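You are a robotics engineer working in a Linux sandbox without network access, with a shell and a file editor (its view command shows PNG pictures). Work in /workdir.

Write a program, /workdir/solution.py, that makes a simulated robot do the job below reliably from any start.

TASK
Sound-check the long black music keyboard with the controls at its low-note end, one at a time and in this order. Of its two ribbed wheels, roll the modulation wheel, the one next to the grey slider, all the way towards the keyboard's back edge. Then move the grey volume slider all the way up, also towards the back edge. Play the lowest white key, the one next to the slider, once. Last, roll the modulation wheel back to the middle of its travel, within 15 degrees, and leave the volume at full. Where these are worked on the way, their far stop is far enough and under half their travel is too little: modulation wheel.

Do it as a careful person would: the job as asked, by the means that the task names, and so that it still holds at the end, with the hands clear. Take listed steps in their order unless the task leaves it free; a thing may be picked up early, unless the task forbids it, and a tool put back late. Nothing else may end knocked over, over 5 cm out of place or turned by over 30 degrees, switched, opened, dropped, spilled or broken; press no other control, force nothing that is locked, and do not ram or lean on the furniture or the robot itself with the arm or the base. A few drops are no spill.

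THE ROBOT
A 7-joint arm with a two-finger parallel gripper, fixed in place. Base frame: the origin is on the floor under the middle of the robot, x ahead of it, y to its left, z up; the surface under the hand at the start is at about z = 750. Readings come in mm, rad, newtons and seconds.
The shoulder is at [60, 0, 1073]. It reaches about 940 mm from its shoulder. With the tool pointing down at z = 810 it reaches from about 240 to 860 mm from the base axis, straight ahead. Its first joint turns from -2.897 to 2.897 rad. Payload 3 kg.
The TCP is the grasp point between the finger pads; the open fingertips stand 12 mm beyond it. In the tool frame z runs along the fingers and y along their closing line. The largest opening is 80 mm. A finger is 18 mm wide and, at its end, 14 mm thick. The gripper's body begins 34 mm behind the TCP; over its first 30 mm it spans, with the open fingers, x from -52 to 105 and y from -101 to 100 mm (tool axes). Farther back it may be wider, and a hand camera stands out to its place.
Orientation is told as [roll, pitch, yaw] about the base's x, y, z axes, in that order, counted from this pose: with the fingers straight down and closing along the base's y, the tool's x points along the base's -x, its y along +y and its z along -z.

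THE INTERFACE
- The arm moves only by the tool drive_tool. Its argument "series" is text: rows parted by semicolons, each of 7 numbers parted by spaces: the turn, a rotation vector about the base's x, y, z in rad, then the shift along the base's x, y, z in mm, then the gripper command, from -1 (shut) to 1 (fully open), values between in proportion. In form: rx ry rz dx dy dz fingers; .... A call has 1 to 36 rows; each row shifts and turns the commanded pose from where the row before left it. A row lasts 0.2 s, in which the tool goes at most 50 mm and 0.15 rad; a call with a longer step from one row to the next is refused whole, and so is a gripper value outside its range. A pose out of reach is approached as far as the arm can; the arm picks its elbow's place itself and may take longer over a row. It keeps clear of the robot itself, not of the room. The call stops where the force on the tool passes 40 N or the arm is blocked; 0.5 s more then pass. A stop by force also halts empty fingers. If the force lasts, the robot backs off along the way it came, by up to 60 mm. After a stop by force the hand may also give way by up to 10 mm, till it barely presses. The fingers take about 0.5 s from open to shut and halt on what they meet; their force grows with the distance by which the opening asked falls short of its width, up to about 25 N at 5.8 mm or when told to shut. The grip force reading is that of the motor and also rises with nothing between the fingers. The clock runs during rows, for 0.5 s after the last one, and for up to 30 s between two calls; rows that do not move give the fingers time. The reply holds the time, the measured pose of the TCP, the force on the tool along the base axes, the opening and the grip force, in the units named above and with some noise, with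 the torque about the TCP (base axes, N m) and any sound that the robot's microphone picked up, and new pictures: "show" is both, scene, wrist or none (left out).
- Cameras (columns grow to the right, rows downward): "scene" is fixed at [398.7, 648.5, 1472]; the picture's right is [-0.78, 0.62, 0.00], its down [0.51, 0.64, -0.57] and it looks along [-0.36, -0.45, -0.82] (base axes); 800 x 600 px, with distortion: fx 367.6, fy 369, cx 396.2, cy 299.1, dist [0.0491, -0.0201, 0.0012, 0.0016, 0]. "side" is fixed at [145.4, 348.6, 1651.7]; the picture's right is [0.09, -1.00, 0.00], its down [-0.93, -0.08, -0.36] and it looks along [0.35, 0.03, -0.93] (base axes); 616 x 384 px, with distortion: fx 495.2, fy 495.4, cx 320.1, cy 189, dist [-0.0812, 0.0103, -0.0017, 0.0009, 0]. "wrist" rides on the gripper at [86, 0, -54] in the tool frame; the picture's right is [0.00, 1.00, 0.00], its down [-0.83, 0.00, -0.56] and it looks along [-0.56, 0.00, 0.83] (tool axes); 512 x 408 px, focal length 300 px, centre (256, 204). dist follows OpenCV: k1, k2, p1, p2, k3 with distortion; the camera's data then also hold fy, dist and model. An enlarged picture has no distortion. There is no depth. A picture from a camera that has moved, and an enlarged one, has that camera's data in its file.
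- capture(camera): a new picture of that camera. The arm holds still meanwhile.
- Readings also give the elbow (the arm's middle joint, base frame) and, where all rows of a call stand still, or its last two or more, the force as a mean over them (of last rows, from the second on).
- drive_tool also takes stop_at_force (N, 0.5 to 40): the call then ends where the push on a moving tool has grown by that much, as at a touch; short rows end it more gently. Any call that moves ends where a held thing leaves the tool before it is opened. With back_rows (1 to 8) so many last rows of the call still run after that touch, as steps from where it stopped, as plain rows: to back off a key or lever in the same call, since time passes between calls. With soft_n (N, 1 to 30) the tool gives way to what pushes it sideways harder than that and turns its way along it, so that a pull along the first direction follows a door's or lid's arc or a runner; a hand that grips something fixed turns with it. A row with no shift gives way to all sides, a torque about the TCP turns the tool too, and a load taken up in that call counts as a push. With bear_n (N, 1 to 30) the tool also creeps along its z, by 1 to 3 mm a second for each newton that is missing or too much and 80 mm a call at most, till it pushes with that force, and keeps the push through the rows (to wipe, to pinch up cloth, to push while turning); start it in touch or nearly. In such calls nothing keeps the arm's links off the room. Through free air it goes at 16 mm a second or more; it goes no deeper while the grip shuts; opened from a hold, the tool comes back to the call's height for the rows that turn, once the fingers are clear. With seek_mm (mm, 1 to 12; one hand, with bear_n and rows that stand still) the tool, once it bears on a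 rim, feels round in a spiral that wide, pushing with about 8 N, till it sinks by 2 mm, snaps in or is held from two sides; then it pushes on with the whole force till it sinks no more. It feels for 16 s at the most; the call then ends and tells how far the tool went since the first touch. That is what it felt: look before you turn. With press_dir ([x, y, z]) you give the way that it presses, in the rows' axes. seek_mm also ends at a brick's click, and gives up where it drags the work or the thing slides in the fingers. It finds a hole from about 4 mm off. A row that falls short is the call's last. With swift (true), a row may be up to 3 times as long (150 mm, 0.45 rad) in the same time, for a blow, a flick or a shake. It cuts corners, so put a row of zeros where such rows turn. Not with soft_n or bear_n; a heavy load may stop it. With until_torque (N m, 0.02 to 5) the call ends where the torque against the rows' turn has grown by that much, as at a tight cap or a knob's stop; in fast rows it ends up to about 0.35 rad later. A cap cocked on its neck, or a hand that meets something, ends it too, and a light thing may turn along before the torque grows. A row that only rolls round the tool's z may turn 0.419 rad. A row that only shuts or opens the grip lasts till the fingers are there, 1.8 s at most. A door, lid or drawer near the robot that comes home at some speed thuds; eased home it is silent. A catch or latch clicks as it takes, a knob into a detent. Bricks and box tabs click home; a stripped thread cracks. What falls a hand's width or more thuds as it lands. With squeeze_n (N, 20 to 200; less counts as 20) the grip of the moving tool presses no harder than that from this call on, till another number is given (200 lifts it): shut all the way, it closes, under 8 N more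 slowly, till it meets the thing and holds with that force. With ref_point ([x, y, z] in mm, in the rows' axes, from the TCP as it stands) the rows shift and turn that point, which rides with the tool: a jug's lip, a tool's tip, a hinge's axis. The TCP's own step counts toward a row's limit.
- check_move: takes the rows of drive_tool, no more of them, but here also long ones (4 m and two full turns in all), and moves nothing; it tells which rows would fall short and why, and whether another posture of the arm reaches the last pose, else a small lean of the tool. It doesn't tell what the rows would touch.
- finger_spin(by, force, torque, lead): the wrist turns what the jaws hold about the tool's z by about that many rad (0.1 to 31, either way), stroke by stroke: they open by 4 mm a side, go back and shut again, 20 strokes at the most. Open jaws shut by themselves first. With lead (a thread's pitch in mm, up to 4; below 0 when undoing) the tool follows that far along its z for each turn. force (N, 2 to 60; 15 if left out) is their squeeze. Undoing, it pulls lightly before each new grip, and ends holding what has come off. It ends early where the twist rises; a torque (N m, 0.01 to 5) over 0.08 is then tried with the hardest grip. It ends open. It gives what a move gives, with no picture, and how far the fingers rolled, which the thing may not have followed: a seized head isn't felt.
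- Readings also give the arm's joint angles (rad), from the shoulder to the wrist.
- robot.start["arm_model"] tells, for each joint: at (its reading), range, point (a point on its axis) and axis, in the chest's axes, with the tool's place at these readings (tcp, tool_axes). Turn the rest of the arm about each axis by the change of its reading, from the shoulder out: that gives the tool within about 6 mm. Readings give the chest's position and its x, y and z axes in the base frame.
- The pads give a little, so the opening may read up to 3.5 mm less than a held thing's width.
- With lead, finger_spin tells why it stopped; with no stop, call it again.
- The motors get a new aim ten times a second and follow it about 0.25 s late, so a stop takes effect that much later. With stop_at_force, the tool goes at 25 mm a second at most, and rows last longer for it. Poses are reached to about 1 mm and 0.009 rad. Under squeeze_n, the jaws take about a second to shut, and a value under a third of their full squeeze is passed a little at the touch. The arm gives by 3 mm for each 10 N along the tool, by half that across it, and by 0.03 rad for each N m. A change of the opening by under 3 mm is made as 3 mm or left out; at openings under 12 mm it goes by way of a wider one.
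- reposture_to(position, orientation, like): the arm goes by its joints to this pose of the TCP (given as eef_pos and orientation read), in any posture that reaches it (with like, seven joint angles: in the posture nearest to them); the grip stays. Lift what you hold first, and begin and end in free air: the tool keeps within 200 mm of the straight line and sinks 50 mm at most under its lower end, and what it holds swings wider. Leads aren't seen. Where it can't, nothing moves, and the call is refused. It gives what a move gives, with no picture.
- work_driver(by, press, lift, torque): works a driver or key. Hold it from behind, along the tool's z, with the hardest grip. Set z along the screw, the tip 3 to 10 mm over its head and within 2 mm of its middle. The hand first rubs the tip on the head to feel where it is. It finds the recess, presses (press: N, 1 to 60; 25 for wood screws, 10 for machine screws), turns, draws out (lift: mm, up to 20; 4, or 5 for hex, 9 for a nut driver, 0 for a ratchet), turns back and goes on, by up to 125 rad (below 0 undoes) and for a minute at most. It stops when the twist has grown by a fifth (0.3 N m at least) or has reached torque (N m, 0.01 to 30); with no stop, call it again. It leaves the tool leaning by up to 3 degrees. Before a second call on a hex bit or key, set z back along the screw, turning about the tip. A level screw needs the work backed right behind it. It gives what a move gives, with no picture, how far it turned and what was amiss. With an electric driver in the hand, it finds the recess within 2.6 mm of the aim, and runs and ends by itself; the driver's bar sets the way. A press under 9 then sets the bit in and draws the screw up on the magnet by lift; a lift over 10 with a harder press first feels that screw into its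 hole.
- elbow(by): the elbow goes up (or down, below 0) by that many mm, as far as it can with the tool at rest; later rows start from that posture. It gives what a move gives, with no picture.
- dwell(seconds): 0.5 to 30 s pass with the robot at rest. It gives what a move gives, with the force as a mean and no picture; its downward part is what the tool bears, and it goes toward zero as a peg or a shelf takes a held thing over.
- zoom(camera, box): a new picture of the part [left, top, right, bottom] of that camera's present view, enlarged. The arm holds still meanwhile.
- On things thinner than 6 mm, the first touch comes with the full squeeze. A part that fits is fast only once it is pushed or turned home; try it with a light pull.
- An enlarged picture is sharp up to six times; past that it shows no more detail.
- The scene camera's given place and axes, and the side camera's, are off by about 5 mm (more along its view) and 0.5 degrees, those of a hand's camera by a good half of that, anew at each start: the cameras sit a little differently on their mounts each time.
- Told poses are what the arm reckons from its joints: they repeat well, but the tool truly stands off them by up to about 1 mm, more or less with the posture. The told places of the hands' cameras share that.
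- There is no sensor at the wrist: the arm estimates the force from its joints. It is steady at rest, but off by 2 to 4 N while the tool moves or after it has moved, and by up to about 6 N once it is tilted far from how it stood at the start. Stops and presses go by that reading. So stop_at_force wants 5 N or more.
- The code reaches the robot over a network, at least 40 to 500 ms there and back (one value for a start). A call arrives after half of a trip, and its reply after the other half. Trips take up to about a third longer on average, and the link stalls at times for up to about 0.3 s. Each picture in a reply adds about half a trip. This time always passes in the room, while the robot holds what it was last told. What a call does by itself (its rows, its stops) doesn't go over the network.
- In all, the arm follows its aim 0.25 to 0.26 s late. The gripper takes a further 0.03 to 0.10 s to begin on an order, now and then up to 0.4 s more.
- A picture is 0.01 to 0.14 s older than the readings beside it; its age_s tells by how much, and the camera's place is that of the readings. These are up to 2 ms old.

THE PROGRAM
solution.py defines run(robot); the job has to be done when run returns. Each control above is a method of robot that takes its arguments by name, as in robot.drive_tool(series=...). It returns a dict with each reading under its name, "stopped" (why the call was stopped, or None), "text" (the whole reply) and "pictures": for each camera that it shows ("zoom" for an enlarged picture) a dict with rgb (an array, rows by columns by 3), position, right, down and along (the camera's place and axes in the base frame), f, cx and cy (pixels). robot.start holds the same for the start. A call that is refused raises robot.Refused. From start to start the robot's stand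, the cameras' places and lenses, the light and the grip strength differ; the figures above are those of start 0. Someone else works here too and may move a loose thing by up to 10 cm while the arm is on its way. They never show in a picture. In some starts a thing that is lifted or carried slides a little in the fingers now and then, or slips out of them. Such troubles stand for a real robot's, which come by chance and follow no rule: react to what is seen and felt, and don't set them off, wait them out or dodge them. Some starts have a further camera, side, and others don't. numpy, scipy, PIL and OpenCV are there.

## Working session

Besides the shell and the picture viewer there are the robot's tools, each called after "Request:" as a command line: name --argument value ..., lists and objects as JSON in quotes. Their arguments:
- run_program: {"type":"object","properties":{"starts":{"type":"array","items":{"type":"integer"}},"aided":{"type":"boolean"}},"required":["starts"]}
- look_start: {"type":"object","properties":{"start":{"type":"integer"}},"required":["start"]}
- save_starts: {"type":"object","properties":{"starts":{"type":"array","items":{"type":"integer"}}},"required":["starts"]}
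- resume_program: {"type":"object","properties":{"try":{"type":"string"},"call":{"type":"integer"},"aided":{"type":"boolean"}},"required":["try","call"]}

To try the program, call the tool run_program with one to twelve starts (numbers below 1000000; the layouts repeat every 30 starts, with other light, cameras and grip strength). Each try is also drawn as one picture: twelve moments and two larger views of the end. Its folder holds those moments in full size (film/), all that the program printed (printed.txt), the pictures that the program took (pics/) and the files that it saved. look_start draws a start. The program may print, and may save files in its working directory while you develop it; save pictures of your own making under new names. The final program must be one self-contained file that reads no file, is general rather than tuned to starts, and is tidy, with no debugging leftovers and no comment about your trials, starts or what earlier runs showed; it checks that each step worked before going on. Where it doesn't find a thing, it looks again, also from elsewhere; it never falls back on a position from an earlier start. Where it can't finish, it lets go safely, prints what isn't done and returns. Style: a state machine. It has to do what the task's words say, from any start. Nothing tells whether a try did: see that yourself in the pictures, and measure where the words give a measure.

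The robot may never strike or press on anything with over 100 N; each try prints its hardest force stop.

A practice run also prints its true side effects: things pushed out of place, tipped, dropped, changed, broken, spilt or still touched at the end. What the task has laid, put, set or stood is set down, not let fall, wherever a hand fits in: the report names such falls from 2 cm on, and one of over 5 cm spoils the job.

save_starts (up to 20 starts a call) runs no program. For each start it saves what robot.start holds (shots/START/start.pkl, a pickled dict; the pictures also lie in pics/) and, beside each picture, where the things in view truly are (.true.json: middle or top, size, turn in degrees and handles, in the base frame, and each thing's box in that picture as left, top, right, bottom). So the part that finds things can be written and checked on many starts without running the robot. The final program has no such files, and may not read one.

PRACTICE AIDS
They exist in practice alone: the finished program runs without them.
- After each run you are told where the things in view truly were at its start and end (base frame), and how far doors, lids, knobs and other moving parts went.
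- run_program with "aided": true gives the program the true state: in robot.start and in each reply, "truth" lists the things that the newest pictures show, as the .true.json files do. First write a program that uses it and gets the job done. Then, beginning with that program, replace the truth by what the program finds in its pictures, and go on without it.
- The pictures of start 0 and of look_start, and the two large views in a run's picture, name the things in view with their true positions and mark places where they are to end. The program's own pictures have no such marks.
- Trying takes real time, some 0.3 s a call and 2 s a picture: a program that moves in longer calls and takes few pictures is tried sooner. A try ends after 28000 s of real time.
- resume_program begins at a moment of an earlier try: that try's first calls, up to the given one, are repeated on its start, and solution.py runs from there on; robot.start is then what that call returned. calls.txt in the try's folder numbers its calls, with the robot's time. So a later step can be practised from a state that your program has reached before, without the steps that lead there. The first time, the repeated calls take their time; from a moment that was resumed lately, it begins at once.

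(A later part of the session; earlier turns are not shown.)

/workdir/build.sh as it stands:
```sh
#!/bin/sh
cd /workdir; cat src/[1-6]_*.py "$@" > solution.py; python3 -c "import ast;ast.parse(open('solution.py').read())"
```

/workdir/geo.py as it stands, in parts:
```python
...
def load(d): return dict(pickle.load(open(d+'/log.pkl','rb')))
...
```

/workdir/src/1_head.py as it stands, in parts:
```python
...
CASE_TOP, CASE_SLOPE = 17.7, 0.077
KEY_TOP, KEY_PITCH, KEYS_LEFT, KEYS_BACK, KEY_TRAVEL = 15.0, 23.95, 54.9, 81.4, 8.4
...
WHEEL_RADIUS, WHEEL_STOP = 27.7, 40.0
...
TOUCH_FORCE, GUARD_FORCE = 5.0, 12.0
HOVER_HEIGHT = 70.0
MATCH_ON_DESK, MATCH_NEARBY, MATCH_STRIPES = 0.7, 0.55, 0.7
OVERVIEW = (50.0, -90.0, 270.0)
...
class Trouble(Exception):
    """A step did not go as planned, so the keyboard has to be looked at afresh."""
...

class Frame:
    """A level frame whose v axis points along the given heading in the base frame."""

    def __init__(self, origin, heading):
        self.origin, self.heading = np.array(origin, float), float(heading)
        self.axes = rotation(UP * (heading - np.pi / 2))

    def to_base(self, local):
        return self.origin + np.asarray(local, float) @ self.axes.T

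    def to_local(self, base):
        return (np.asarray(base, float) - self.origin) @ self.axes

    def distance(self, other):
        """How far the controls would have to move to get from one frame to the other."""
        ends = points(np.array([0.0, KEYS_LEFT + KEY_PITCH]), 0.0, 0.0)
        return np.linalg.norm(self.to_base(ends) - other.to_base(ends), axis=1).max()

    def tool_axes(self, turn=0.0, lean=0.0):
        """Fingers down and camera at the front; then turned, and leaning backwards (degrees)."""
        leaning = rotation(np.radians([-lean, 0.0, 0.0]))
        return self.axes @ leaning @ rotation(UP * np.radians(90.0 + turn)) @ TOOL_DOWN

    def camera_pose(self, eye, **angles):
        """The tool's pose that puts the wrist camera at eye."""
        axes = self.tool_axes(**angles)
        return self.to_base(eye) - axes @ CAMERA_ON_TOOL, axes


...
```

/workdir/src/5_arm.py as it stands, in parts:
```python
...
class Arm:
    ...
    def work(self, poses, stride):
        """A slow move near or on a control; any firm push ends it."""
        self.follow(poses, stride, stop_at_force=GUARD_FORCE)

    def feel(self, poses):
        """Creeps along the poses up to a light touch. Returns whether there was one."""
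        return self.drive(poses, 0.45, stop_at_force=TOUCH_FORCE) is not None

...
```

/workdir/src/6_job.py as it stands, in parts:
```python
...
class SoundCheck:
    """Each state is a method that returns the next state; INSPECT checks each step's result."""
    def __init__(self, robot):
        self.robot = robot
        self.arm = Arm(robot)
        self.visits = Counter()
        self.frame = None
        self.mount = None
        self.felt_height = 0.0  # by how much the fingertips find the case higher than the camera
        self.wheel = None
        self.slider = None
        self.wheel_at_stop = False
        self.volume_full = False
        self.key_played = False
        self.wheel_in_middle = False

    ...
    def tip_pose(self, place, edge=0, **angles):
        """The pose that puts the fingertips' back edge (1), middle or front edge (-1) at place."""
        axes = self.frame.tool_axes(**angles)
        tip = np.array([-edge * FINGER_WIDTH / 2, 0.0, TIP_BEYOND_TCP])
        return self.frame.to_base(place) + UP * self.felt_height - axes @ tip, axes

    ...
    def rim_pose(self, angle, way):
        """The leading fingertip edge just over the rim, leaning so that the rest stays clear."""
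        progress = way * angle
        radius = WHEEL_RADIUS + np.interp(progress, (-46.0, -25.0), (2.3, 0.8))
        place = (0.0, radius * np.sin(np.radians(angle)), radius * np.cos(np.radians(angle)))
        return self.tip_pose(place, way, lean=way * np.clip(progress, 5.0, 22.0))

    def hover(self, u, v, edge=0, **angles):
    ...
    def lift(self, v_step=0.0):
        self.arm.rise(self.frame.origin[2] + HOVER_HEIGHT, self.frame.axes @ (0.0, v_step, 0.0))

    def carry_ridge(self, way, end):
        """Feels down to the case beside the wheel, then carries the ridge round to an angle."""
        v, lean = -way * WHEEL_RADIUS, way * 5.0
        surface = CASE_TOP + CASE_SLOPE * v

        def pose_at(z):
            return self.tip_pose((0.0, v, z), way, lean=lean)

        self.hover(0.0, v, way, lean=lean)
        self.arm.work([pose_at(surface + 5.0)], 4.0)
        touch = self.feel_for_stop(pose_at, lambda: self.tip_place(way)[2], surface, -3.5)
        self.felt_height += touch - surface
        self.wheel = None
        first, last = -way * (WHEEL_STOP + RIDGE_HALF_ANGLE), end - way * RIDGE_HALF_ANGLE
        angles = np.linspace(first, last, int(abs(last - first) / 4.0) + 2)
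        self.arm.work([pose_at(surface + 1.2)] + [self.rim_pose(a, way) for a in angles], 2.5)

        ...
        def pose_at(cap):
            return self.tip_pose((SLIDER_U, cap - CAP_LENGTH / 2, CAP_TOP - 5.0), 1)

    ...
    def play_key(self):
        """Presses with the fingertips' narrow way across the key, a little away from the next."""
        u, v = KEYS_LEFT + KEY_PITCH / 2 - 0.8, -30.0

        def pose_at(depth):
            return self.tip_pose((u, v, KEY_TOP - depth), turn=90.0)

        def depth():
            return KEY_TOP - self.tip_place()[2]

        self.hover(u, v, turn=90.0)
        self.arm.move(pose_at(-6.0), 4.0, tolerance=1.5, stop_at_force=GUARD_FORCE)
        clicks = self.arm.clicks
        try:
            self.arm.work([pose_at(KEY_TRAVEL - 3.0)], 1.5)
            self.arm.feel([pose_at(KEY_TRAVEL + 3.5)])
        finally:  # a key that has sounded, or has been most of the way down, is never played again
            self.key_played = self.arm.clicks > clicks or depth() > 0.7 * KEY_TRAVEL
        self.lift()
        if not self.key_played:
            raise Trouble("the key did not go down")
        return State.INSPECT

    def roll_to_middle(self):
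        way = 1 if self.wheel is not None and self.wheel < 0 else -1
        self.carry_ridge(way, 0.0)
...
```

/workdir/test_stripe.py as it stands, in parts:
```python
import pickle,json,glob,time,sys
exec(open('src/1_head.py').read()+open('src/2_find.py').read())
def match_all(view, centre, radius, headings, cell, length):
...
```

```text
truly, at the end (base frame, mm): modulation wheel middle [460.0, 467.0, 790.0], turned to 40.0 degrees (shut 0.0, open 80.0); volume slider middle [498.0, 460.0, 813.0], slid to 44.0 (shut 0.0, open 44.0); first octave c key middle [513.0, 428.0, 799.0], turned to -0.0 degrees (shut 0.0, open 3.0); first octave c sharp key middle [544.0, 444.0, 804.0], turned to -0.0 degrees (shut 0.0, open 3.0); midi keyboard power switch middle [525.0, 488.0, 808.0], turned to 10.0 degrees (shut -10.0, open 10.0); first octave d key middle [532.0, 411.0, 799.0], turned to -0.0 degrees (shut 0.0, open 3.0); first octave d sharp key middle [564.0, 424.0, 804.0], turned to -0.0 degrees (shut 0.0, open 3.0); octave up button middle [502.0, 511.0, 807.0], slid to -0.0 (shut 0.0, open 2.0); first octave e key middle [550.0, 392.0, 799.0], turned to -0.0 degrees (shut 0.0, open 3.0); first octave f key middle [563.0, 378.0, 799.0], turned to -0.0 degrees (shut 0.0, open 3.0); octave down button middle [480.0, 531.0, 807.0], slid to -0.0 (shut 0.0, open 2.0); first octave f sharp key middle [595.0, 395.0, 804.0], turned to -0.0 degrees (shut 0.0, open 3.0); pitch wheel middle [438.0, 488.0, 790.0], turned to -0.0 degrees (shut -40.0, open 40.0); first octave g key middle [583.0, 361.0, 799.0], turned to -0.0 degrees (shut 0.0, open 3.0); first octave g sharp key middle [615.0, 376.0, 804.0], turned to -0.0 degrees (shut 0.0, open 3.0); first octave a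 key middle [601.0, 343.0, 799.0], turned to -0.0 degrees (shut 0.0, open 3.0)
truly, parts that move: modulation wheel turns from 0 (shut) to 80 (open) degrees: -0 at the start, -0 to 80 on the way, 40 at the end; volume slider slides from 0 (shut) to 44 (open) mm: 22 at the start, 22 to 44 on the way, 44 at the end; first octave c key turns from 0 (shut) to 3 (open) degrees: -0 at the start, -0 to 3.4 on the way, -0 at the end; first octave b key turns from 0 (shut) to 3 (open) degrees: -0 at the start, -0 to -0 on the way, -0 at the end; first octave a key turns from 0 (shut) to 3 (open) degrees: -0 at the start, -0 to -0 on the way, -0 at the end; second octave c key turns from 0 (shut) to 3 (open) degrees: -0 at the start, -0 to -0 on the way, -0 at the end; first octave g key turns from 0 (shut) to 3 (open) degrees: -0 at the start, -0 to -0 on the way, -0 at the end; second octave d key turns from 0 (shut) to 3 (open) degrees: -0 at the start, -0 to -0 on the way, -0 at the end
Sound check done; the wheel is +0 degrees off its middle.
cal [460.6 466.4 789.5] 46.14 mount [-0.5 -0.5 -3. ] | read -38.0 -1.0 | hover [ 0.3 -0. ] | felt +0.5 | felt +1.0 | read 39.5 -1.2 | hover [0.6 0.1] | felt -0.0 | read 39.0 20.8 | hover [ 0.2 -0.1] | key clicks 1 | read 40.0 21.4 | hover [ 0.3 -0.1] | felt +0.1 | read 0.5 21.0

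start 13: the program ran to its end; ended at 164 s after 57 calls; force stops 0; side effects: none; picture: runs/015_start13/film.png
truly, at the start (base frame, mm): modulation wheel middle [530.0, 397.0, 790.0], turned to -0.0 degrees (shut 0.0, open 80.0); volume slider middle [553.0, 374.0, 813.0], slid to 22.0 (shut 0.0, open 44.0); first octave c key middle [583.0, 358.0, 799.0], turned to -0.0 degrees (shut 0.0, open 3.0); usb stick middle [346.0, 581.0, 754.0], turned 25.0 degrees; microphone receiver middle [423.0, 523.0, 754.0], turned 40.0 degrees; usb stick middle [365.0, 620.0, 754.0], turned 33.0 degrees; usb dock middle [297.0, 693.0, 764.0], turned -45.0 degrees; pitch wheel middle [509.0, 418.0, 790.0], turned to -0.0 degrees (shut -40.0, open 40.0); usb stick middle [412.0, 617.0, 754.0], turned 55.0 degrees; usb stick middle [457.0, 597.0, 754.0], turned 17.0 degrees; octave down button middle [551.0, 461.0, 807.0], slid to -0.0 (shut 0.0, open 2.0); octave up button middle [572.0, 440.0, 807.0], slid to -0.0 (shut 0.0, open 2.0); card reader middle [201.0, 767.0, 763.0], turned -45.0 degrees; reader cord middle [282.0, 754.0, 754.0]
truly, at the end (base frame, mm): modulation wheel middle [531.0, 397.0, 790.0], turned to 39.0 degrees (shut 0.0, open 80.0); volume slider middle [568.0, 390.0, 813.0], slid to 44.0 (shut 0.0, open 44.0); first octave c key middle [583.0, 358.0, 799.0], turned to -0.0 degrees (shut 0.0, open 3.0); first octave c sharp key middle [614.0, 373.0, 804.0], turned to -0.0 degrees (shut 0.0, open 3.0); midi keyboard power switch middle [595.0, 418.0, 808.0], turned to 10.0 degrees (shut -10.0, open 10.0); first octave d key middle [603.0, 341.0, 799.0], turned to -0.0 degrees (shut 0.0, open 3.0); first octave d sharp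 key middle [635.0, 353.0, 804.0], turned to -0.0 degrees (shut 0.0, open 3.0); octave up button middle [572.0, 440.0, 807.0], slid to -0.0 (shut 0.0, open 2.0); first octave e key middle [621.0, 322.0, 799.0], turned to -0.0 degrees (shut 0.0, open 3.0); octave down button middle [551.0, 461.0, 807.0], slid to -0.0 (shut 0.0, open 2.0); first octave f key middle [634.0, 307.0, 799.0], turned to -0.0 degrees (shut 0.0, open 3.0); first octave f sharp key middle [665.0, 324.0, 804.0], turned to -0.0 degrees (shut 0.0, open 3.0); pitch wheel middle [509.0, 418.0, 790.0], turned to -0.0 degrees (shut -40.0, open 40.0); first octave g key middle [653.0, 291.0, 799.0], turned to -0.0 degrees (shut 0.0, open 3.0); first octave g sharp key middle [685.0, 305.0, 804.0], turned to -0.0 degrees (shut 0.0, open 3.0); first octave a key middle [672.0, 273.0, 799.0], turned to -0.0 degrees (shut 0.0, open 3.0)
truly, parts that move: modulation wheel turns from 0 (shut) to 80 (open) degrees: -0 at the start, -0 to 80 on the way, 39 at the end; volume slider slides from 0 (shut) to 44 (open) mm: 22 at the start, 22 to 44 on the way, 44 at the end; first octave c key turns from 0 (shut) to 3 (open) degrees: -0 at the start, -0 to 3.4 on the way, -0 at the end; pitch wheel turns from -40 (shut) to 40 (open) degrees: -0 at the start, -0 to -0 on the way, -0 at the end; octave down button slides from 0 (shut) to 2 (open) mm: -0 at the start, -0 to -0 on the way, -0 at the end; octave up button slides from 0 (shut) to 2 (open) mm: -0 at the start, -0 to -0 on the way, -0 at the end; first octave c sharp key turns from 0 (shut) to 3 (open) degrees: -0 at the start, -0 to -0 on the way, -0 at the end; midi keyboard power switch turns from -10 (shut) to 10 (open) degrees: 10 at the start, 10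 to 10 on the way, 10 at the end
Sound check done; the wheel is +1 degrees off its middle.
cal [529.9 397.3 790.2] 46.29 mount [ 0.  -2.3  4.4] | read -37.5 -0.8 | hover [-0.2  0.2] | felt +0.0 | felt +1.1 | read 40.5 -0.8 | hover [-0.2 -0.8] | felt +1.1 | read 41.0 21.6 | hover [0.2 0.2] | key clicks 1 | read 41.0 21.6 | hover [-0.4  0. ] | felt +0.0 | read 1.0 21.8

start 14: the program ran to its end; ended at 152 s after 56 calls; force stops 0; side effects: none; picture: runs/015_start14/film.png
truly, at the start (base frame, mm): modulation wheel middle [495.0, 432.0, 790.0], turned to -0.0 degrees (shut 0.0, open 80.0); volume slider middle [518.0, 409.0, 813.0], slid to 22.0 (shut 0.0, open 44.0); first octave c key middle [548.0, 393.0, 799.0], turned to -0.0 degrees (shut 0.0, open 3.0); usb stick middle [310.0, 616.0, 754.0], turned 25.0 degrees; microphone receiver middle [388.0, 558.0, 754.0], turned 40.0 degrees; usb stick middle [330.0, 656.0, 754.0], turned 33.0 degrees; pitch wheel middle [474.0, 453.0, 790.0], turned to -0.0 degrees (shut -40.0, open 40.0); usb dock middle [262.0, 728.0, 764.0], turned -45.0 degrees
truly, at the end (base frame, mm): modulation wheel middle [495.0, 432.0, 790.0], turned to 38.9 degrees (shut 0.0, open 80.0); volume slider middle [533.0, 425.0, 813.0], slid to 44.0 (shut 0.0, open 44.0); first octave c key middle [548.0, 393.0, 799.0], turned to -0.0 degrees (shut 0.0, open 3.0); first octave c sharp key middle [579.0, 408.0, 804.0], turned to -0.0 degrees (shut 0.0, open 3.0); midi keyboard power switch middle [560.0, 453.0, 808.0], turned to 10.0 degrees (shut -10.0, open 10.0); first octave d key middle [568.0, 376.0, 799.0], turned to -0.0 degrees (shut 0.0, open 3.0); first octave d sharp key middle [600.0, 388.0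, 804.0], turned to -0.0 degrees (shut 0.0, open 3.0); octave up button middle [537.0, 475.0, 807.0], slid to -0.0 (shut 0.0, open 2.0); first octave e key middle [586.0, 357.0, 799.0], turned to -0.0 degrees (shut 0.0, open 3.0); first octave f key middle [599.0, 342.0, 799.0], turned to -0.0 degrees (shut 0.0, open 3.0); octave down button middle [515.0, 496.0, 807.0], slid to -0.0 (shut 0.0, open 2.0); first octave f sharp key middle [630.0, 359.0, 804.0], turned to -0.0 degrees (shut 0.0, open 3.0); pitch wheel middle [474.0, 453.0, 790.0], turned to -0.0 degrees (shut -40.0, open 40.0); first octave g key middle [618.0, 326.0, 799.0], turned to -0.0 degrees (shut 0.0, open 3.0); first octave g sharp key middle [650.0, 340.0, 804.0], turned to -0.0 degrees (shut 0.0, open 3.0); first octave a key middle [637.0, 308.0, 799.0], turned to -0.0 degrees (shut 0.0, open 3.0)
truly, parts that move: modulation wheel turns from 0 (shut) to 80 (open) degrees: -0 at the start, -0 to 80 on the way, 38.9 at the end; volume slider slides from 0 (shut) to 44 (open) mm: 22 at the start, 22 to 44 on the way, 44 at the end; first octave c key turns from 0 (shut) to 3 (open) degrees: -0 at the start, -0 to 3.4 on the way, -0 at the end; pitch wheel turns from -40 (shut) to 40 (open) degrees: -0 at the start, -0 to -0 on the way, -0 at the end; first octave c sharp key turns from 0 (shut) to 3 (open) degrees: -0 at the start, -0 to -0 on the way, -0 at the end; midi keyboard power switch turns from -10 (shut) to 10 (open) degrees: 10 at the start, 10 to 10 on the way, 10 at the end; first octave d key turns from 0 (shut) to 3 (open) degrees: -0 at the start, -0 to -0 on the way, -0 at the end; first octave d sharp key turns from 0 (shut) to 3 (open) degrees: -0 at the start, -0 to -0 on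 the way, -0 at the end
Sound check done; the wheel is +1 degrees off its middle.
cal [494.9 431.6 789.5] 46.19 mount [ 3.   1.7 -2.2] | read -37.5 -0.6 | hover [-0.3 -0.2] | felt +0.7 | felt +1.5 | read 41.0 -0.4 | hover [0.3 0.4] | felt +0.2 | read 41.0 21.6 | hover [ 0.3 -0.8] | key clicks 1 | read 41.0 21.6 | hover [ 0.2 -0.1] | felt -0.2 | read 1.0 21.2

start 29: the program ran to its end; ended at 152 s after 56 calls; force stops 0; side effects: none; picture: runs/015_start29/film.png
truly, at the start (base frame, mm): modulation wheel middle [495.0, 432.0, 790.0], turned to -0.0 degrees (shut 0.0, open 80.0); volume slider middle [518.0, 409.0, 813.0], slid to 22.0 (shut 0.0, open 44.0); first octave c key middle [548.0, 393.0, 799.0], turned to -0.0 degrees (shut 0.0, open 3.0); pitch wheel middle [474.0, 453.0, 790.0], turned to -0.0 degrees (shut -40.0, open 40.0); first octave d key middle [568.0, 376.0, 799.0], turned to -0.0 degrees (shut 0.0, open 3.0); first octave e key middle [586.0, 357.0, 799.0], turned to -0.0 degrees (shut 0.0, open 3.0); first octave c sharp key middle [579.0, 408.0, 804.0], turned to -0.0 degrees (shut 0.0, open 3.0); octave up button middle [537.0, 475.0, 807.0], slid to -0.0 (shut 0.0, open 2.0); midi keyboard power switch middle [560.0, 453.0, 808.0], turned to 10.0 degrees (shut -10.0, open 10.0); first octave f key middle [599.0, 342.0, 799.0], turned to -0.0 degrees (shut 0.0, open 3.0); octave down button middle [515.0, 496.0, 807.0], slid to -0.0 (shut 0.0, open 2.0); first octave d sharp key middle [600.0, 388.0, 804.0], turned to -0.0 degrees (shut 0.0, open 3.0); first octave g key middle [618.0, 326.0, 799.0], turned to -0.0 degrees (shut 0.0, open 3.0); first octave f sharp key middle [630.0, 359.0, 804.0], turned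 to -0.0 degrees (shut 0.0, open 3.0); first octave a key middle [637.0, 308.0, 799.0], turned to -0.0 degrees (shut 0.0, open 3.0); first octave g sharp key middle [650.0, 340.0, 804.0], turned to -0.0 degrees (shut 0.0, open 3.0)
truly, at the end (base frame, mm): modulation wheel middle [495.0, 432.0, 790.0], turned to 37.8 degrees (shut 0.0, open 80.0); volume slider middle [533.0, 425.0, 813.0], slid to 44.0 (shut 0.0, open 44.0); first octave c key middle [548.0, 393.0, 799.0], turned to -0.0 degrees (shut 0.0, open 3.0); first octave c sharp key middle [579.0, 408.0, 804.0], turned to -0.0 degrees (shut 0.0, open 3.0); midi keyboard power switch middle [560.0, 453.0, 808.0], turned to 10.0 degrees (shut -10.0, open 10.0); first octave d key middle [568.0, 376.0, 799.0], turned to -0.0 degrees (shut 0.0, open 3.0); first octave d sharp key middle [600.0, 388.0, 804.0], turned to -0.0 degrees (shut 0.0, open 3.0); octave up button middle [537.0, 475.0, 807.0], slid to -0.0 (shut 0.0, open 2.0); first octave e key middle [586.0, 357.0, 799.0], turned to -0.0 degrees (shut 0.0, open 3.0); octave down button middle [515.0, 496.0, 807.0], slid to -0.0 (shut 0.0, open 2.0); first octave f key middle [599.0, 342.0, 799.0], turned to -0.0 degrees (shut 0.0, open 3.0); first octave f sharp key middle [630.0, 359.0, 804.0], turned to -0.0 degrees (shut 0.0, open 3.0); pitch wheel middle [474.0, 453.0, 790.0], turned to -0.0 degrees (shut -40.0, open 40.0); first octave g key middle [618.0, 326.0, 799.0], turned to -0.0 degrees (shut 0.0, open 3.0); first octave g sharp key middle [650.0, 340.0, 804.0], turned to -0.0 degrees (shut 0.0, open 3.0); first octave a key middle [637.0, 308.0, 799.0], turned to -0.0 degrees (shut 0.0, open 3.0)
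truly, parts that move: modulation wheel turns from 0 (shut) to 80 (open) degrees: -0 at the start, -0 to 80 on the way, 37.8 at the end; volume slider slides from 0 (shut) to 44 (open) mm: 22 at the start, 22 to 44 on the way, 44 at the end; first octave c key turns from 0 (shut) to 3 (open) degrees: -0 at the start, -0 to 3.4 on the way, -0 at the end; pitch wheel turns from -40 (shut) to 40 (open) degrees: -0 at the start, -0 to -0 on the way, -0 at the end; first octave d key turns from 0 (shut) to 3 (open) degrees: -0 at the start, -0 to -0 on the way, -0 at the end; first octave e key turns from 0 (shut) to 3 (open) degrees: -0 at the start, -0 to -0 on the way, -0 at the end; first octave c sharp key turns from 0 (shut) to 3 (open) degrees: -0 at the start, -0 to -0 on the way, -0 at the end; octave up button slides from 0 (shut) to 2 (open) mm: -0 at the start, -0 to -0 on the way, -0 at the end
Sound check done; the wheel is -2 degrees off its middle.
cal [495.2 431.8 790.8] 46.07 mount [-0.1  1.4 -1.6] | read -39.5 -1.8 | hover [ 0.1 -0.2] | felt -0.2 | felt +1.3 | read 39.0 -1.6 | hover [-0.3 -0.7] | felt +1.5 | read 39.0 20.8 | hover [ 0.  -0.3] | key clicks 1 | read 38.0 20.4 | hover [-0.1 -0.5] | felt -0.0 | read -2.5 20.4

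start 48217: the program ran to its end; ended at 159 s after 56 calls; force stops 0; side effects: none; picture: runs/015_start48217/film.png
truly, at the start (base frame, mm): modulation wheel middle [530.0, 397.0, 790.0], turned to -0.0 degrees (shut 0.0, open 80.0); volume slider middle [553.0, 374.0, 813.0], slid to 22.0 (shut 0.0, open 44.0); first octave c key middle [583.0, 358.0, 799.0], turned to -0.0 degrees (shut 0.0, open 3.0); pitch wheel middle [509.0, 418.0, 790.0], turned to -0.0 degrees (shut -40.0, open 40.0); first octave d key middle [603.0, 341.0, 799.0], turned to -0.0 degrees (shut 0.0, open 3.0); octave down button middle [551.0, 461.0, 807.0], slid to -0.0 (shut 0.0, open 2.0); octave up button middle [572.0, 440.0, 807.0], slid to -0.0 (shut 0.0, open 2.0); first octave e key middle [621.0, 322.0, 799.0], turned to -0.0 degrees (shut 0.0, open 3.0); midi keyboard power switch middle [595.0, 418.0, 808.0], turned to 10.0 degrees (shut -10.0, open 10.0); first octave c sharp key middle [614.0, 373.0, 804.0], turned to -0.0 degrees (shut 0.0, open 3.0); first octave f key middle [634.0, 307.0, 799.0], turned to -0.0 degrees (shut 0.0, open 3.0); first octave d sharp key middle [635.0, 353.0, 804.0], turned to -0.0 degrees (shut 0.0, open 3.0); first octave g key middle [653.0, 291.0, 799.0], turned to -0.0 degrees (shut 0.0, open 3.0); first octave f sharp key middle [665.0, 324.0, 804.0], turned to -0.0 degrees (shut 0.0, open 3.0); microphone receiver middle [423.0, 523.0, 754.0], turned 40.0 degrees; first octave a key middle [672.0, 273.0, 799.0], turned to -0.0 degrees (shut 0.0, open 3.0)
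truly, at the end (base frame, mm): modulation wheel middle [531.0, 397.0, 790.0], turned to 40.9 degrees (shut 0.0, open 80.0); volume slider middle [568.0, 390.0, 813.0], slid to 44.0 (shut 0.0, open 44.0); first octave c key middle [583.0, 358.0, 799.0], turned to -0.0 degrees (shut 0.0, open 3.0); first octave c sharp key middle [614.0, 373.0, 804.0], turned to -0.0 degrees (shut 0.0, open 3.0); midi keyboard power switch middle [595.0, 418.0, 808.0], turned to 10.0 degrees (shut -10.0, open 10.0); first octave d key middle [603.0, 341.0, 799.0], turned to -0.0 degrees (shut 0.0, open 3.0); first octave d sharp key middle [635.0, 353.0, 804.0], turned to -0.0 degrees (shut 0.0, open 3.0); octave up button middle [572.0, 440.0, 807.0], slid to -0.0 (shut 0.0, open 2.0); first octave e key middle [621.0, 322.0, 799.0], turned to -0.0 degrees (shut 0.0, open 3.0); octave down button middle [551.0, 461.0, 807.0], slid to -0.0 (shut 0.0, open 2.0); first octave f key middle [634.0, 307.0, 799.0], turned to -0.0 degrees (shut 0.0, open 3.0); first octave f sharp key middle [665.0, 324.0, 804.0], turned to -0.0 degrees (shut 0.0, open 3.0); pitch wheel middle [509.0, 418.0, 790.0], turned to -0.0 degrees (shut -40.0, open 40.0); first octave g key middle [653.0, 291.0, 799.0], turned to -0.0 degrees (shut 0.0, open 3.0); first octave g sharp key middle [685.0, 305.0, 804.0], turned to -0.0 degrees (shut 0.0, open 3.0); first octave a key middle [672.0, 273.0, 799.0], turned to -0.0 degrees (shut 0.0, open 3.0)
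truly, parts that move: modulation wheel turns from 0 (shut) to 80 (open) degrees: -0 at the start, -0 to 80 on the way, 40.9 at the end; volume slider slides from 0 (shut) to 44 (open) mm: 22 at the start, 22 to 44 on the way, 44 at the end; first octave c key turns from 0 (shut) to 3 (open) degrees: -0 at the start, -0 to 3.4 on the way, -0 at the end; pitch wheel turns from -40 (shut) to 40 (open) degrees: -0 at the start, -0 to -0 on the way, -0 at the end; first octave d key turns from 0 (shut) to 3 (open) degrees: -0 at the start, -0 to -0 on the way, -0 at the end; octave down button slides from 0 (shut) to 2 (open) mm: -0 at the start, -0 to -0 on the way, -0 at the end; octave up button slides from 0 (shut) to 2 (open) mm: -0 at the start, -0 to -0 on the way, -0 at the end; first octave e key turns from 0 (shut) to 3 (open) degrees: -0 at the start, -0 to -0 on the way, -0 at the end
Sound check done; the wheel is +3 degrees off its middle.
cal [530.2 396.9 789.9] 46.34 mount [ 1.  -0.  -1.9] | read -37.0 -0.6 | hover [-0.3  0.4] | felt +0.4 | felt +0.4 | read 40.0 -1.0 | hover [-0.4  0.8] | felt -0.2 | read 40.0 21.4 | hover [-0.3 -0.2] | key clicks 1 | read 41.5 21.8 | hover [0.1 0.2] | felt -0.0 | read 3.0 21.6
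```

```bash
cd /workdir && cp -r src v/src_backup2 && python3 - <<'EOF'
def sub(path, old, new):
    s=open(path).read(); assert s.count(old)==1,(path,old,s.count(old)); open(path,'w').write(s.replace(old,new))
J='src/6_job.py'; H='src/1_head.py'
sub(J,'''        """The leading fingertip edge just over the rim, leaning so that the rest stays clear."""
        progress = way * angle
        radius = WHEEL_RADIUS + np.interp(progress, (-46.0, -25.0), (2.3, 0.8))
        place = (0.0, radius * np.sin(np.radians(angle)), radius * np.cos(np.radians(angle)))
        return self.tip_pose(place, way, lean=way * np.clip(progress, 5.0, 22.0))
''','''        """The fingertips' leading edge at an angle, their flat end just clear of rim and case."""
        lean = np.clip(way * angle, 5.0, 22.0)
        radius = (WHEEL_RADIUS + RIM_GAP) / np.cos(np.radians(max(way * angle - lean, 0.0)))
        v, z = radius * np.sin(np.radians(angle)), radius * np.cos(np.radians(angle))
        return self.tip_pose((0.0, v, max(z, case_top(v) + CASE_GAP)), way, lean=way * lean)
''')
sub(J,'surface = CASE_TOP + CASE_SLOPE * v','surface = case_top(v)')
sub(J,'self.arm.work([pose_at(surface + 1.2)] + [self.rim_pose(a, way) for a in angles], 2.5)',
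      'self.arm.work([pose_at(surface + CASE_GAP)] + [self.rim_pose(a, way) for a in angles], 2.5)')
sub(H,'HOVER_HEIGHT = 70.0\n','HOVER_HEIGHT, RIM_GAP, CASE_GAP = 70.0, 0.8, 1.2\n')
sub(H,'''class Frame:''','''def case_top(v):
    return CASE_TOP + CASE_SLOPE * v


class Frame:''')
sub(J,'''        u, v = KEYS_LEFT + KEY_PITCH / 2 - 0.8, -30.0
''','''        u, v = KEYS_LEFT + KEY_PITCH / 2 + self.key_aim, -30.0
''')
sub(J,'''        try:
            self.arm.work([pose_at(KEY_TRAVEL - 3.0)], 1.5)
            self.arm.feel([pose_at(KEY_TRAVEL + 3.5)])
        finally:  # a key that has sounded, or has been most of the way down, is never played again
            self.key_played = self.arm.clicks > clicks or depth() > 0.7 * KEY_TRAVEL
        self.lift()
        if not self.key_played:
            raise Trouble("the key did not go down")
''','''        try:
            self.arm.work([pose_at(KEY_TRAVEL - 3.0)], 1.5)
            self.arm.feel([pose_at(KEY_TRAVEL + 3.5)])
        finally:  # a key that has sounded, or has been most of the way down, is never played again
            self.key_played = self.arm.clicks > clicks or depth() > 0.7 * KEY_TRAVEL
            if not self.key_played:  # the fingertips may have caught on the case beside the key
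                self.key_aim = min(self.key_aim + 1.5, 2.0)
        self.lift()
        if not self.key_played:
            raise Trouble("the key did not go down")
''')
sub(J,'''        self.wheel = None
        self.slider = None
''','''        self.key_aim = -1.0  # off the key's middle, away from the next key
        self.wheel = None
        self.slider = None
''')
sub(J,'''"""Presses with the fingertips' narrow way across the key, a little away from the next."""''','''"""Presses the key's broad front part, with the fingertips' narrow way across it."""''')
EOF
cat > src/dev_inject.py <<'EOF'

# practice: the fingertips are truly off by this much (u, v) from where the program believes
_OFF={247:(3.0,-1.5),344:(-3.0,2.2)}
_tp,_tl=SoundCheck.tip_pose,SoundCheck.tip_place
def _off(s): return np.array([*OFFS[round(s.robot.start['eef_pos'][0])],0.0])
SoundCheck.tip_pose=lambda s,place,edge=0,**a:_tp(s,np.array(place)+_off(s),edge,**a)
SoundCheck.tip_place=lambda s,edge=0:_tl(s,edge)-_off(s)
EOF
python3 - <<'EOF'
import pickle
for r in ('009_start21','015_start6','015_start11','009_start24'):
    import json,glob
    j=json.load(open(f'/workdir/runs/{r}/pics/000_wrist.json')); print(r,{k:j[k] for k in j if k in('position','eef_pos')})
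    print(open(f'/workdir/runs/{r}/calls.txt').read()[:200])
EOF
```

```text
009_start21 {'position': [333.9, 116.4, 1042.6]}
1 3.6 s drive_tool
2 5.8 s drive_tool
3 7.8 s drive_tool
4 11.5 s drive_tool
5 15.2 s drive_tool
6 17.9 s drive_tool
7 21.3 s drive_tool
8 25.3 s drive_tool
9 25.4 s zoom
10 25.7 s zoom
11 29.5 s driv
015_start6 {'position': [159.7, 344.7, 1095.3]}
1 6.2 s drive_tool
2 9.0 s drive_tool
3 12.0 s drive_tool
4 16.6 s drive_tool
5 21.1 s drive_tool
6 24.7 s drive_tool
7 28.9 s drive_tool
8 33.8 s drive_tool
9 34.3 s zoom
10 34.8 s zoom
11 39.5 s dri
015_start11 {'position': [256.2, 344.4, 1123.8]}
1 6.3 s drive_tool
2 9.1 s drive_tool
3 12.0 s drive_tool
4 16.5 s drive_tool
5 20.9 s drive_tool
6 24.4 s drive_tool
7 28.5 s drive_tool
8 33.2 s drive_tool
9 33.7 s zoom
10 34.1 s zoom
11 38.7 s dri
009_start24 {'position': [-18.0, 460.2, 1050.1]}
1 5.3 s drive_tool
2 7.3 s drive_tool
3 9.5 s drive_tool
4 13.2 s drive_tool
5 17.0 s drive_tool
6 19.7 s drive_tool
7 22.9 s drive_tool
8 27.0 s drive_tool
9 27.2 s zoom
10 27.5 s zoom
11 31.4 s driv
```

```bash
cd /workdir && cat > src/dev_inject.py <<'EOF'

# practice: the fingertips are truly off by this much (u, v) from where the program believes
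_tp,_tl=SoundCheck.tip_pose,SoundCheck.tip_place
def _off(s): return np.array([-3.2,-1.5,0.0]) if s.robot.start['eef_pos'][0]<300 else np.array([3.0,2.0,0.0])
SoundCheck.tip_pose=lambda s,place,edge=0,**a:_tp(s,np.array(place)+_off(s),edge,**a)
SoundCheck.tip_place=lambda s,edge=0:_tl(s,edge)-_off(s)
EOF
./build.sh src/dev_log.py src/dev_inject.py
```

```text
(no output)
```

Request:
run_program --starts '[6,21]' --aided true

```text
start 6: the program ran to its end; ended at 204 s after 69 calls; force stops 0; side effects: none; picture: runs/016_start6/film.png
truly, at the start (base frame, mm): modulation wheel middle [460.0, 467.0, 790.0], turned to -0.0 degrees (shut 0.0, open 80.0); volume slider middle [482.0, 444.0, 813.0], slid to 22.0 (shut 0.0, open 44.0); first octave c key middle [513.0, 428.0, 799.0], turned to -0.0 degrees (shut 0.0, open 3.0); pitch wheel middle [438.0, 488.0, 790.0], turned to -0.0 degrees (shut -40.0, open 40.0); octave down button middle [480.0, 531.0, 807.0], slid to -0.0 (shut 0.0, open 2.0); first octave d key middle [532.0, 411.0, 799.0], turned to -0.0 degrees (shut 0.0, open 3.0); octave up button middle [502.0, 511.0, 807.0], slid to -0.0 (shut 0.0, open 2.0); midi keyboard power switch middle [525.0, 488.0, 808.0], turned to 10.0 degrees (shut -10.0, open 10.0); first octave e key middle [550.0, 392.0, 799.0], turned to -0.0 degrees (shut 0.0, open 3.0); first octave c sharp key middle [544.0, 444.0, 804.0], turned to -0.0 degrees (shut 0.0, open 3.0); microphone receiver middle [353.0, 593.0, 754.0], turned 40.0 degrees; first octave f key middle [563.0, 378.0, 799.0], turned to -0.0 degrees (shut 0.0, open 3.0); first octave d sharp key middle [564.0, 424.0, 804.0], turned to -0.0 degrees (shut 0.0, open 3.0); first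 octave g key middle [583.0, 361.0, 799.0], turned to -0.0 degrees (shut 0.0, open 3.0); usb stick middle [275.0, 651.0, 754.0], turned 25.0 degrees; first octave f sharp key middle [595.0, 395.0, 804.0], turned to -0.0 degrees (shut 0.0, open 3.0)
truly, at the end (base frame, mm): modulation wheel middle [460.0, 467.0, 790.0], turned to 35.5 degrees (shut 0.0, open 80.0); volume slider middle [498.0, 460.0, 813.0], slid to 44.0 (shut 0.0, open 44.0); first octave c key middle [513.0, 428.0, 799.0], turned to -0.0 degrees (shut 0.0, open 3.0); first octave c sharp key middle [544.0, 444.0, 804.0], turned to -0.0 degrees (shut 0.0, open 3.0); midi keyboard power switch middle [525.0, 488.0, 808.0], turned to 10.0 degrees (shut -10.0, open 10.0); first octave d key middle [532.0, 411.0, 799.0], turned to -0.0 degrees (shut 0.0, open 3.0); first octave d sharp key middle [564.0, 424.0, 804.0], turned to -0.0 degrees (shut 0.0, open 3.0); octave up button middle [502.0, 511.0, 807.0], slid to -0.0 (shut 0.0, open 2.0); first octave e key middle [550.0, 392.0, 799.0], turned to -0.0 degrees (shut 0.0, open 3.0); first octave f key middle [563.0, 378.0, 799.0], turned to -0.0 degrees (shut 0.0, open 3.0); octave down button middle [480.0, 531.0, 807.0], slid to -0.0 (shut 0.0, open 2.0); first octave f sharp key middle [595.0, 395.0, 804.0], turned to -0.0 degrees (shut 0.0, open 3.0); pitch wheel middle [438.0, 488.0, 790.0], turned to -0.0 degrees (shut -40.0, open 40.0); first octave g key middle [583.0, 361.0, 799.0], turned to -0.0 degrees (shut 0.0, open 3.0); first octave g sharp key middle [615.0, 376.0, 804.0], turned to -0.0 degrees (shut 0.0, open 3.0); first octave a key middle [601.0, 343.0, 799.0], turned to -0.0 degrees (shut 0.0, open 3.0)
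truly, parts that move: modulation wheel turns from 0 (shut) to 80 (open) degrees: -0 at the start, -0 to 80 on the way, 35.5 at the end; volume slider slides from 0 (shut) to 44 (open) mm: 22 at the start, 22 to 44 on the way, 44 at the end; first octave c key turns from 0 (shut) to 3 (open) degrees: -0 at the start, -0 to 3.4 on the way, -0 at the end; pitch wheel turns from -40 (shut) to 40 (open) degrees: -0 at the start, -0 to -0 on the way, -0 at the end; octave down button slides from 0 (shut) to 2 (open) mm: -0 at the start, -0 to -0 on the way, -0 at the end; first octave d key turns from 0 (shut) to 3 (open) degrees: -0 at the start, -0 to -0 on the way, -0 at the end; octave up button slides from 0 (shut) to 2 (open) mm: -0 at the start, -0 to -0 on the way, -0 at the end; midi keyboard power switch turns from -10 (shut) to 10 (open) degrees: 10 at the start, 10 to 10 on the way, 10 at the end
Sound check done; the wheel is -3 degrees off its middle.
cal [458.9 466.5 789.9] 46.15 mount [-0.5 -1.4 -7.1] | read -37.5 -0.8 | hover [ 0.1 -0.5] | felt +0.2 | felt +4.9 | read 42.0 -0.4 | hover [0.1 0.3] | felt +2.9 | read 40.5 21.6 | hover [0.5 0.2] | key clicks 1 | read 41.0 21.6 | hover [0.2 0.2] | felt +0.0 | read -10.0 21.6 | hover [0.2 0.9] | felt -0.1 | read -3.0 21.6

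start 21: the program ran to its end; ended at 151 s after 57 calls; force stops 0; side effects: none; picture: runs/016_start21/film.png
truly, at the start (base frame, mm): modulation wheel middle [531.0, 396.0, 790.0], turned to -0.0 degrees (shut 0.0, open 80.0); volume slider middle [553.0, 374.0, 813.0], slid to 22.0 (shut 0.0, open 44.0); first octave c key middle [583.0, 358.0, 799.0], turned to -0.0 degrees (shut 0.0, open 3.0); first octave f key middle [634.0, 307.0, 799.0], turned to -0.0 degrees (shut 0.0, open 3.0); first octave e key middle [621.0, 322.0, 799.0], turned to -0.0 degrees (shut 0.0, open 3.0); first octave d key middle [603.0, 341.0, 799.0], turned to -0.0 degrees (shut 0.0, open 3.0); first octave g key middle [654.0, 291.0, 799.0], turned to -0.0 degrees (shut 0.0, open 3.0); first octave a key middle [672.0, 273.0, 799.0], turned to -0.0 degrees (shut 0.0, open 3.0); first octave b key middle [690.0, 254.0, 799.0], turned to -0.0 degrees (shut 0.0, open 3.0); second octave c key middle [705.0, 242.0, 799.0], turned to -0.0 degrees (shut 0.0, open 3.0); first octave d sharp key middle [635.0, 353.0, 804.0], turned to -0.0 degrees (shut 0.0, open 3.0); first octave f sharp key middle [665.0, 324.0, 804.0], turned to -0.0 degrees (shut 0.0, open 3.0); first octave c sharp key middle [614.0, 373.0, 804.0], turned to -0.0 degrees (shut 0.0, open 3.0); pitch wheel middle [509.0, 417.0, 790.0], turned to -0.0 degrees (shut -40.0, open 40.0); first octave g sharp key middle [685.0, 305.0, 804.0], turned to -0.0 degrees (shut 0.0, open 3.0); second octave d key middle [724.0, 224.0, 799.0], turned to -0.0 degrees (shut 0.0, open 3.0)
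truly, at the end (base frame, mm): modulation wheel middle [531.0, 397.0, 790.0], turned to 43.5 degrees (shut 0.0, open 80.0); volume slider middle [568.0, 389.0, 813.0], slid to 44.0 (shut 0.0, open 44.0); first octave c key middle [583.0, 358.0, 799.0], turned to -0.0 degrees (shut 0.0, open 3.0); first octave c sharp key middle [614.0, 373.0, 804.0], turned to -0.0 degrees (shut 0.0, open 3.0); midi keyboard power switch middle [595.0, 418.0, 808.0], turned to 10.0 degrees (shut -10.0, open 10.0); first octave d key middle [603.0, 341.0, 799.0], turned to -0.0 degrees (shut 0.0, open 3.0); first octave d sharp key middle [635.0, 353.0, 804.0], turned to -0.0 degrees (shut 0.0, open 3.0); octave up button middle [572.0, 440.0, 807.0], slid to -0.0 (shut 0.0, open 2.0); first octave e key middle [621.0, 322.0, 799.0], turned to -0.0 degrees (shut 0.0, open 3.0); octave down button middle [551.0, 461.0, 807.0], slid to -0.0 (shut 0.0, open 2.0); first octave f key middle [634.0, 307.0, 799.0], turned to -0.0 degrees (shut 0.0, open 3.0); first octave f sharp key middle [665.0, 324.0, 804.0], turned to -0.0 degrees (shut 0.0, open 3.0); pitch wheel middle [509.0, 417.0, 790.0], turned to -0.0 degrees (shut -40.0, open 40.0); first octave g key middle [654.0, 291.0, 799.0], turned to -0.0 degrees (shut 0.0, open 3.0); first octave g sharp key middle [685.0, 305.0, 804.0], turned to -0.0 degrees (shut 0.0, open 3.0); first octave a key middle [672.0, 273.0, 799.0], turned to -0.0 degrees (shut 0.0, open 3.0)
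truly, parts that move: modulation wheel turns from 0 (shut) to 80 (open) degrees: -0 at the start, -0 to 80 on the way, 43.5 at the end; volume slider slides from 0 (shut) to 44 (open) mm: 22 at the start, 22 to 44 on the way, 44 at the end; first octave c key turns from 0 (shut) to 3 (open) degrees: -0 at the start, -0 to 3.4 on the way, -0 at the end; first octave f key turns from 0 (shut) to 3 (open) degrees: -0 at the start, -0 to -0 on the way, -0 at the end; first octave e key turns from 0 (shut) to 3 (open) degrees: -0 at the start, -0 to -0 on the way, -0 at the end; first octave d key turns from 0 (shut) to 3 (open) degrees: -0 at the start, -0 to -0 on the way, -0 at the end; first octave g key turns from 0 (shut) to 3 (open) degrees: -0 at the start, -0 to -0 on the way, -0 at the end; first octave a key turns from 0 (shut) to 3 (open) degrees: -0 at the start, -0 to -0 on the way, -0 at the end
Sound check done; the wheel is +4 degrees off its middle.
cal [531.9 396.9 790.5] 46.07 mount [-0.8  1.7 -3. ] | read -38.5 -1.2 | hover [0.1 0.1] | felt +0.4 | felt -3.4 | read 40.5 -0.8 | hover [-0.  -0.4] | felt -2.8 | read 39.0 21.0 | hover [ 0.1 -0.5] | key clicks 1 | read 38.0 20.6 | hover [ 0.3 -0.4] | felt -0.1 | read 4.0 20.8
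```

```bash
cd /workdir && cat > src/dev_inject.py <<'EOF'

# practice: only the key, with the fingertips truly off by this much along u
_tp,_tl=SoundCheck.tip_pose,SoundCheck.tip_place
def _off(s): return np.array([-5.5,0,0.0]) if s.robot.start['eef_pos'][0]<300 else np.array([4.5,0,0.0])
SoundCheck.tip_pose=lambda s,place,edge=0,**a:_tp(s,np.array(place)+_off(s),edge,**a)
SoundCheck.tip_place=lambda s,edge=0:_tl(s,edge)-_off(s)
_steps=SoundCheck.steps
SoundCheck.steps=lambda s:_steps(s)[2:3]
EOF
./build.sh src/dev_log.py src/dev_inject.py
```

```text
(no output)
```

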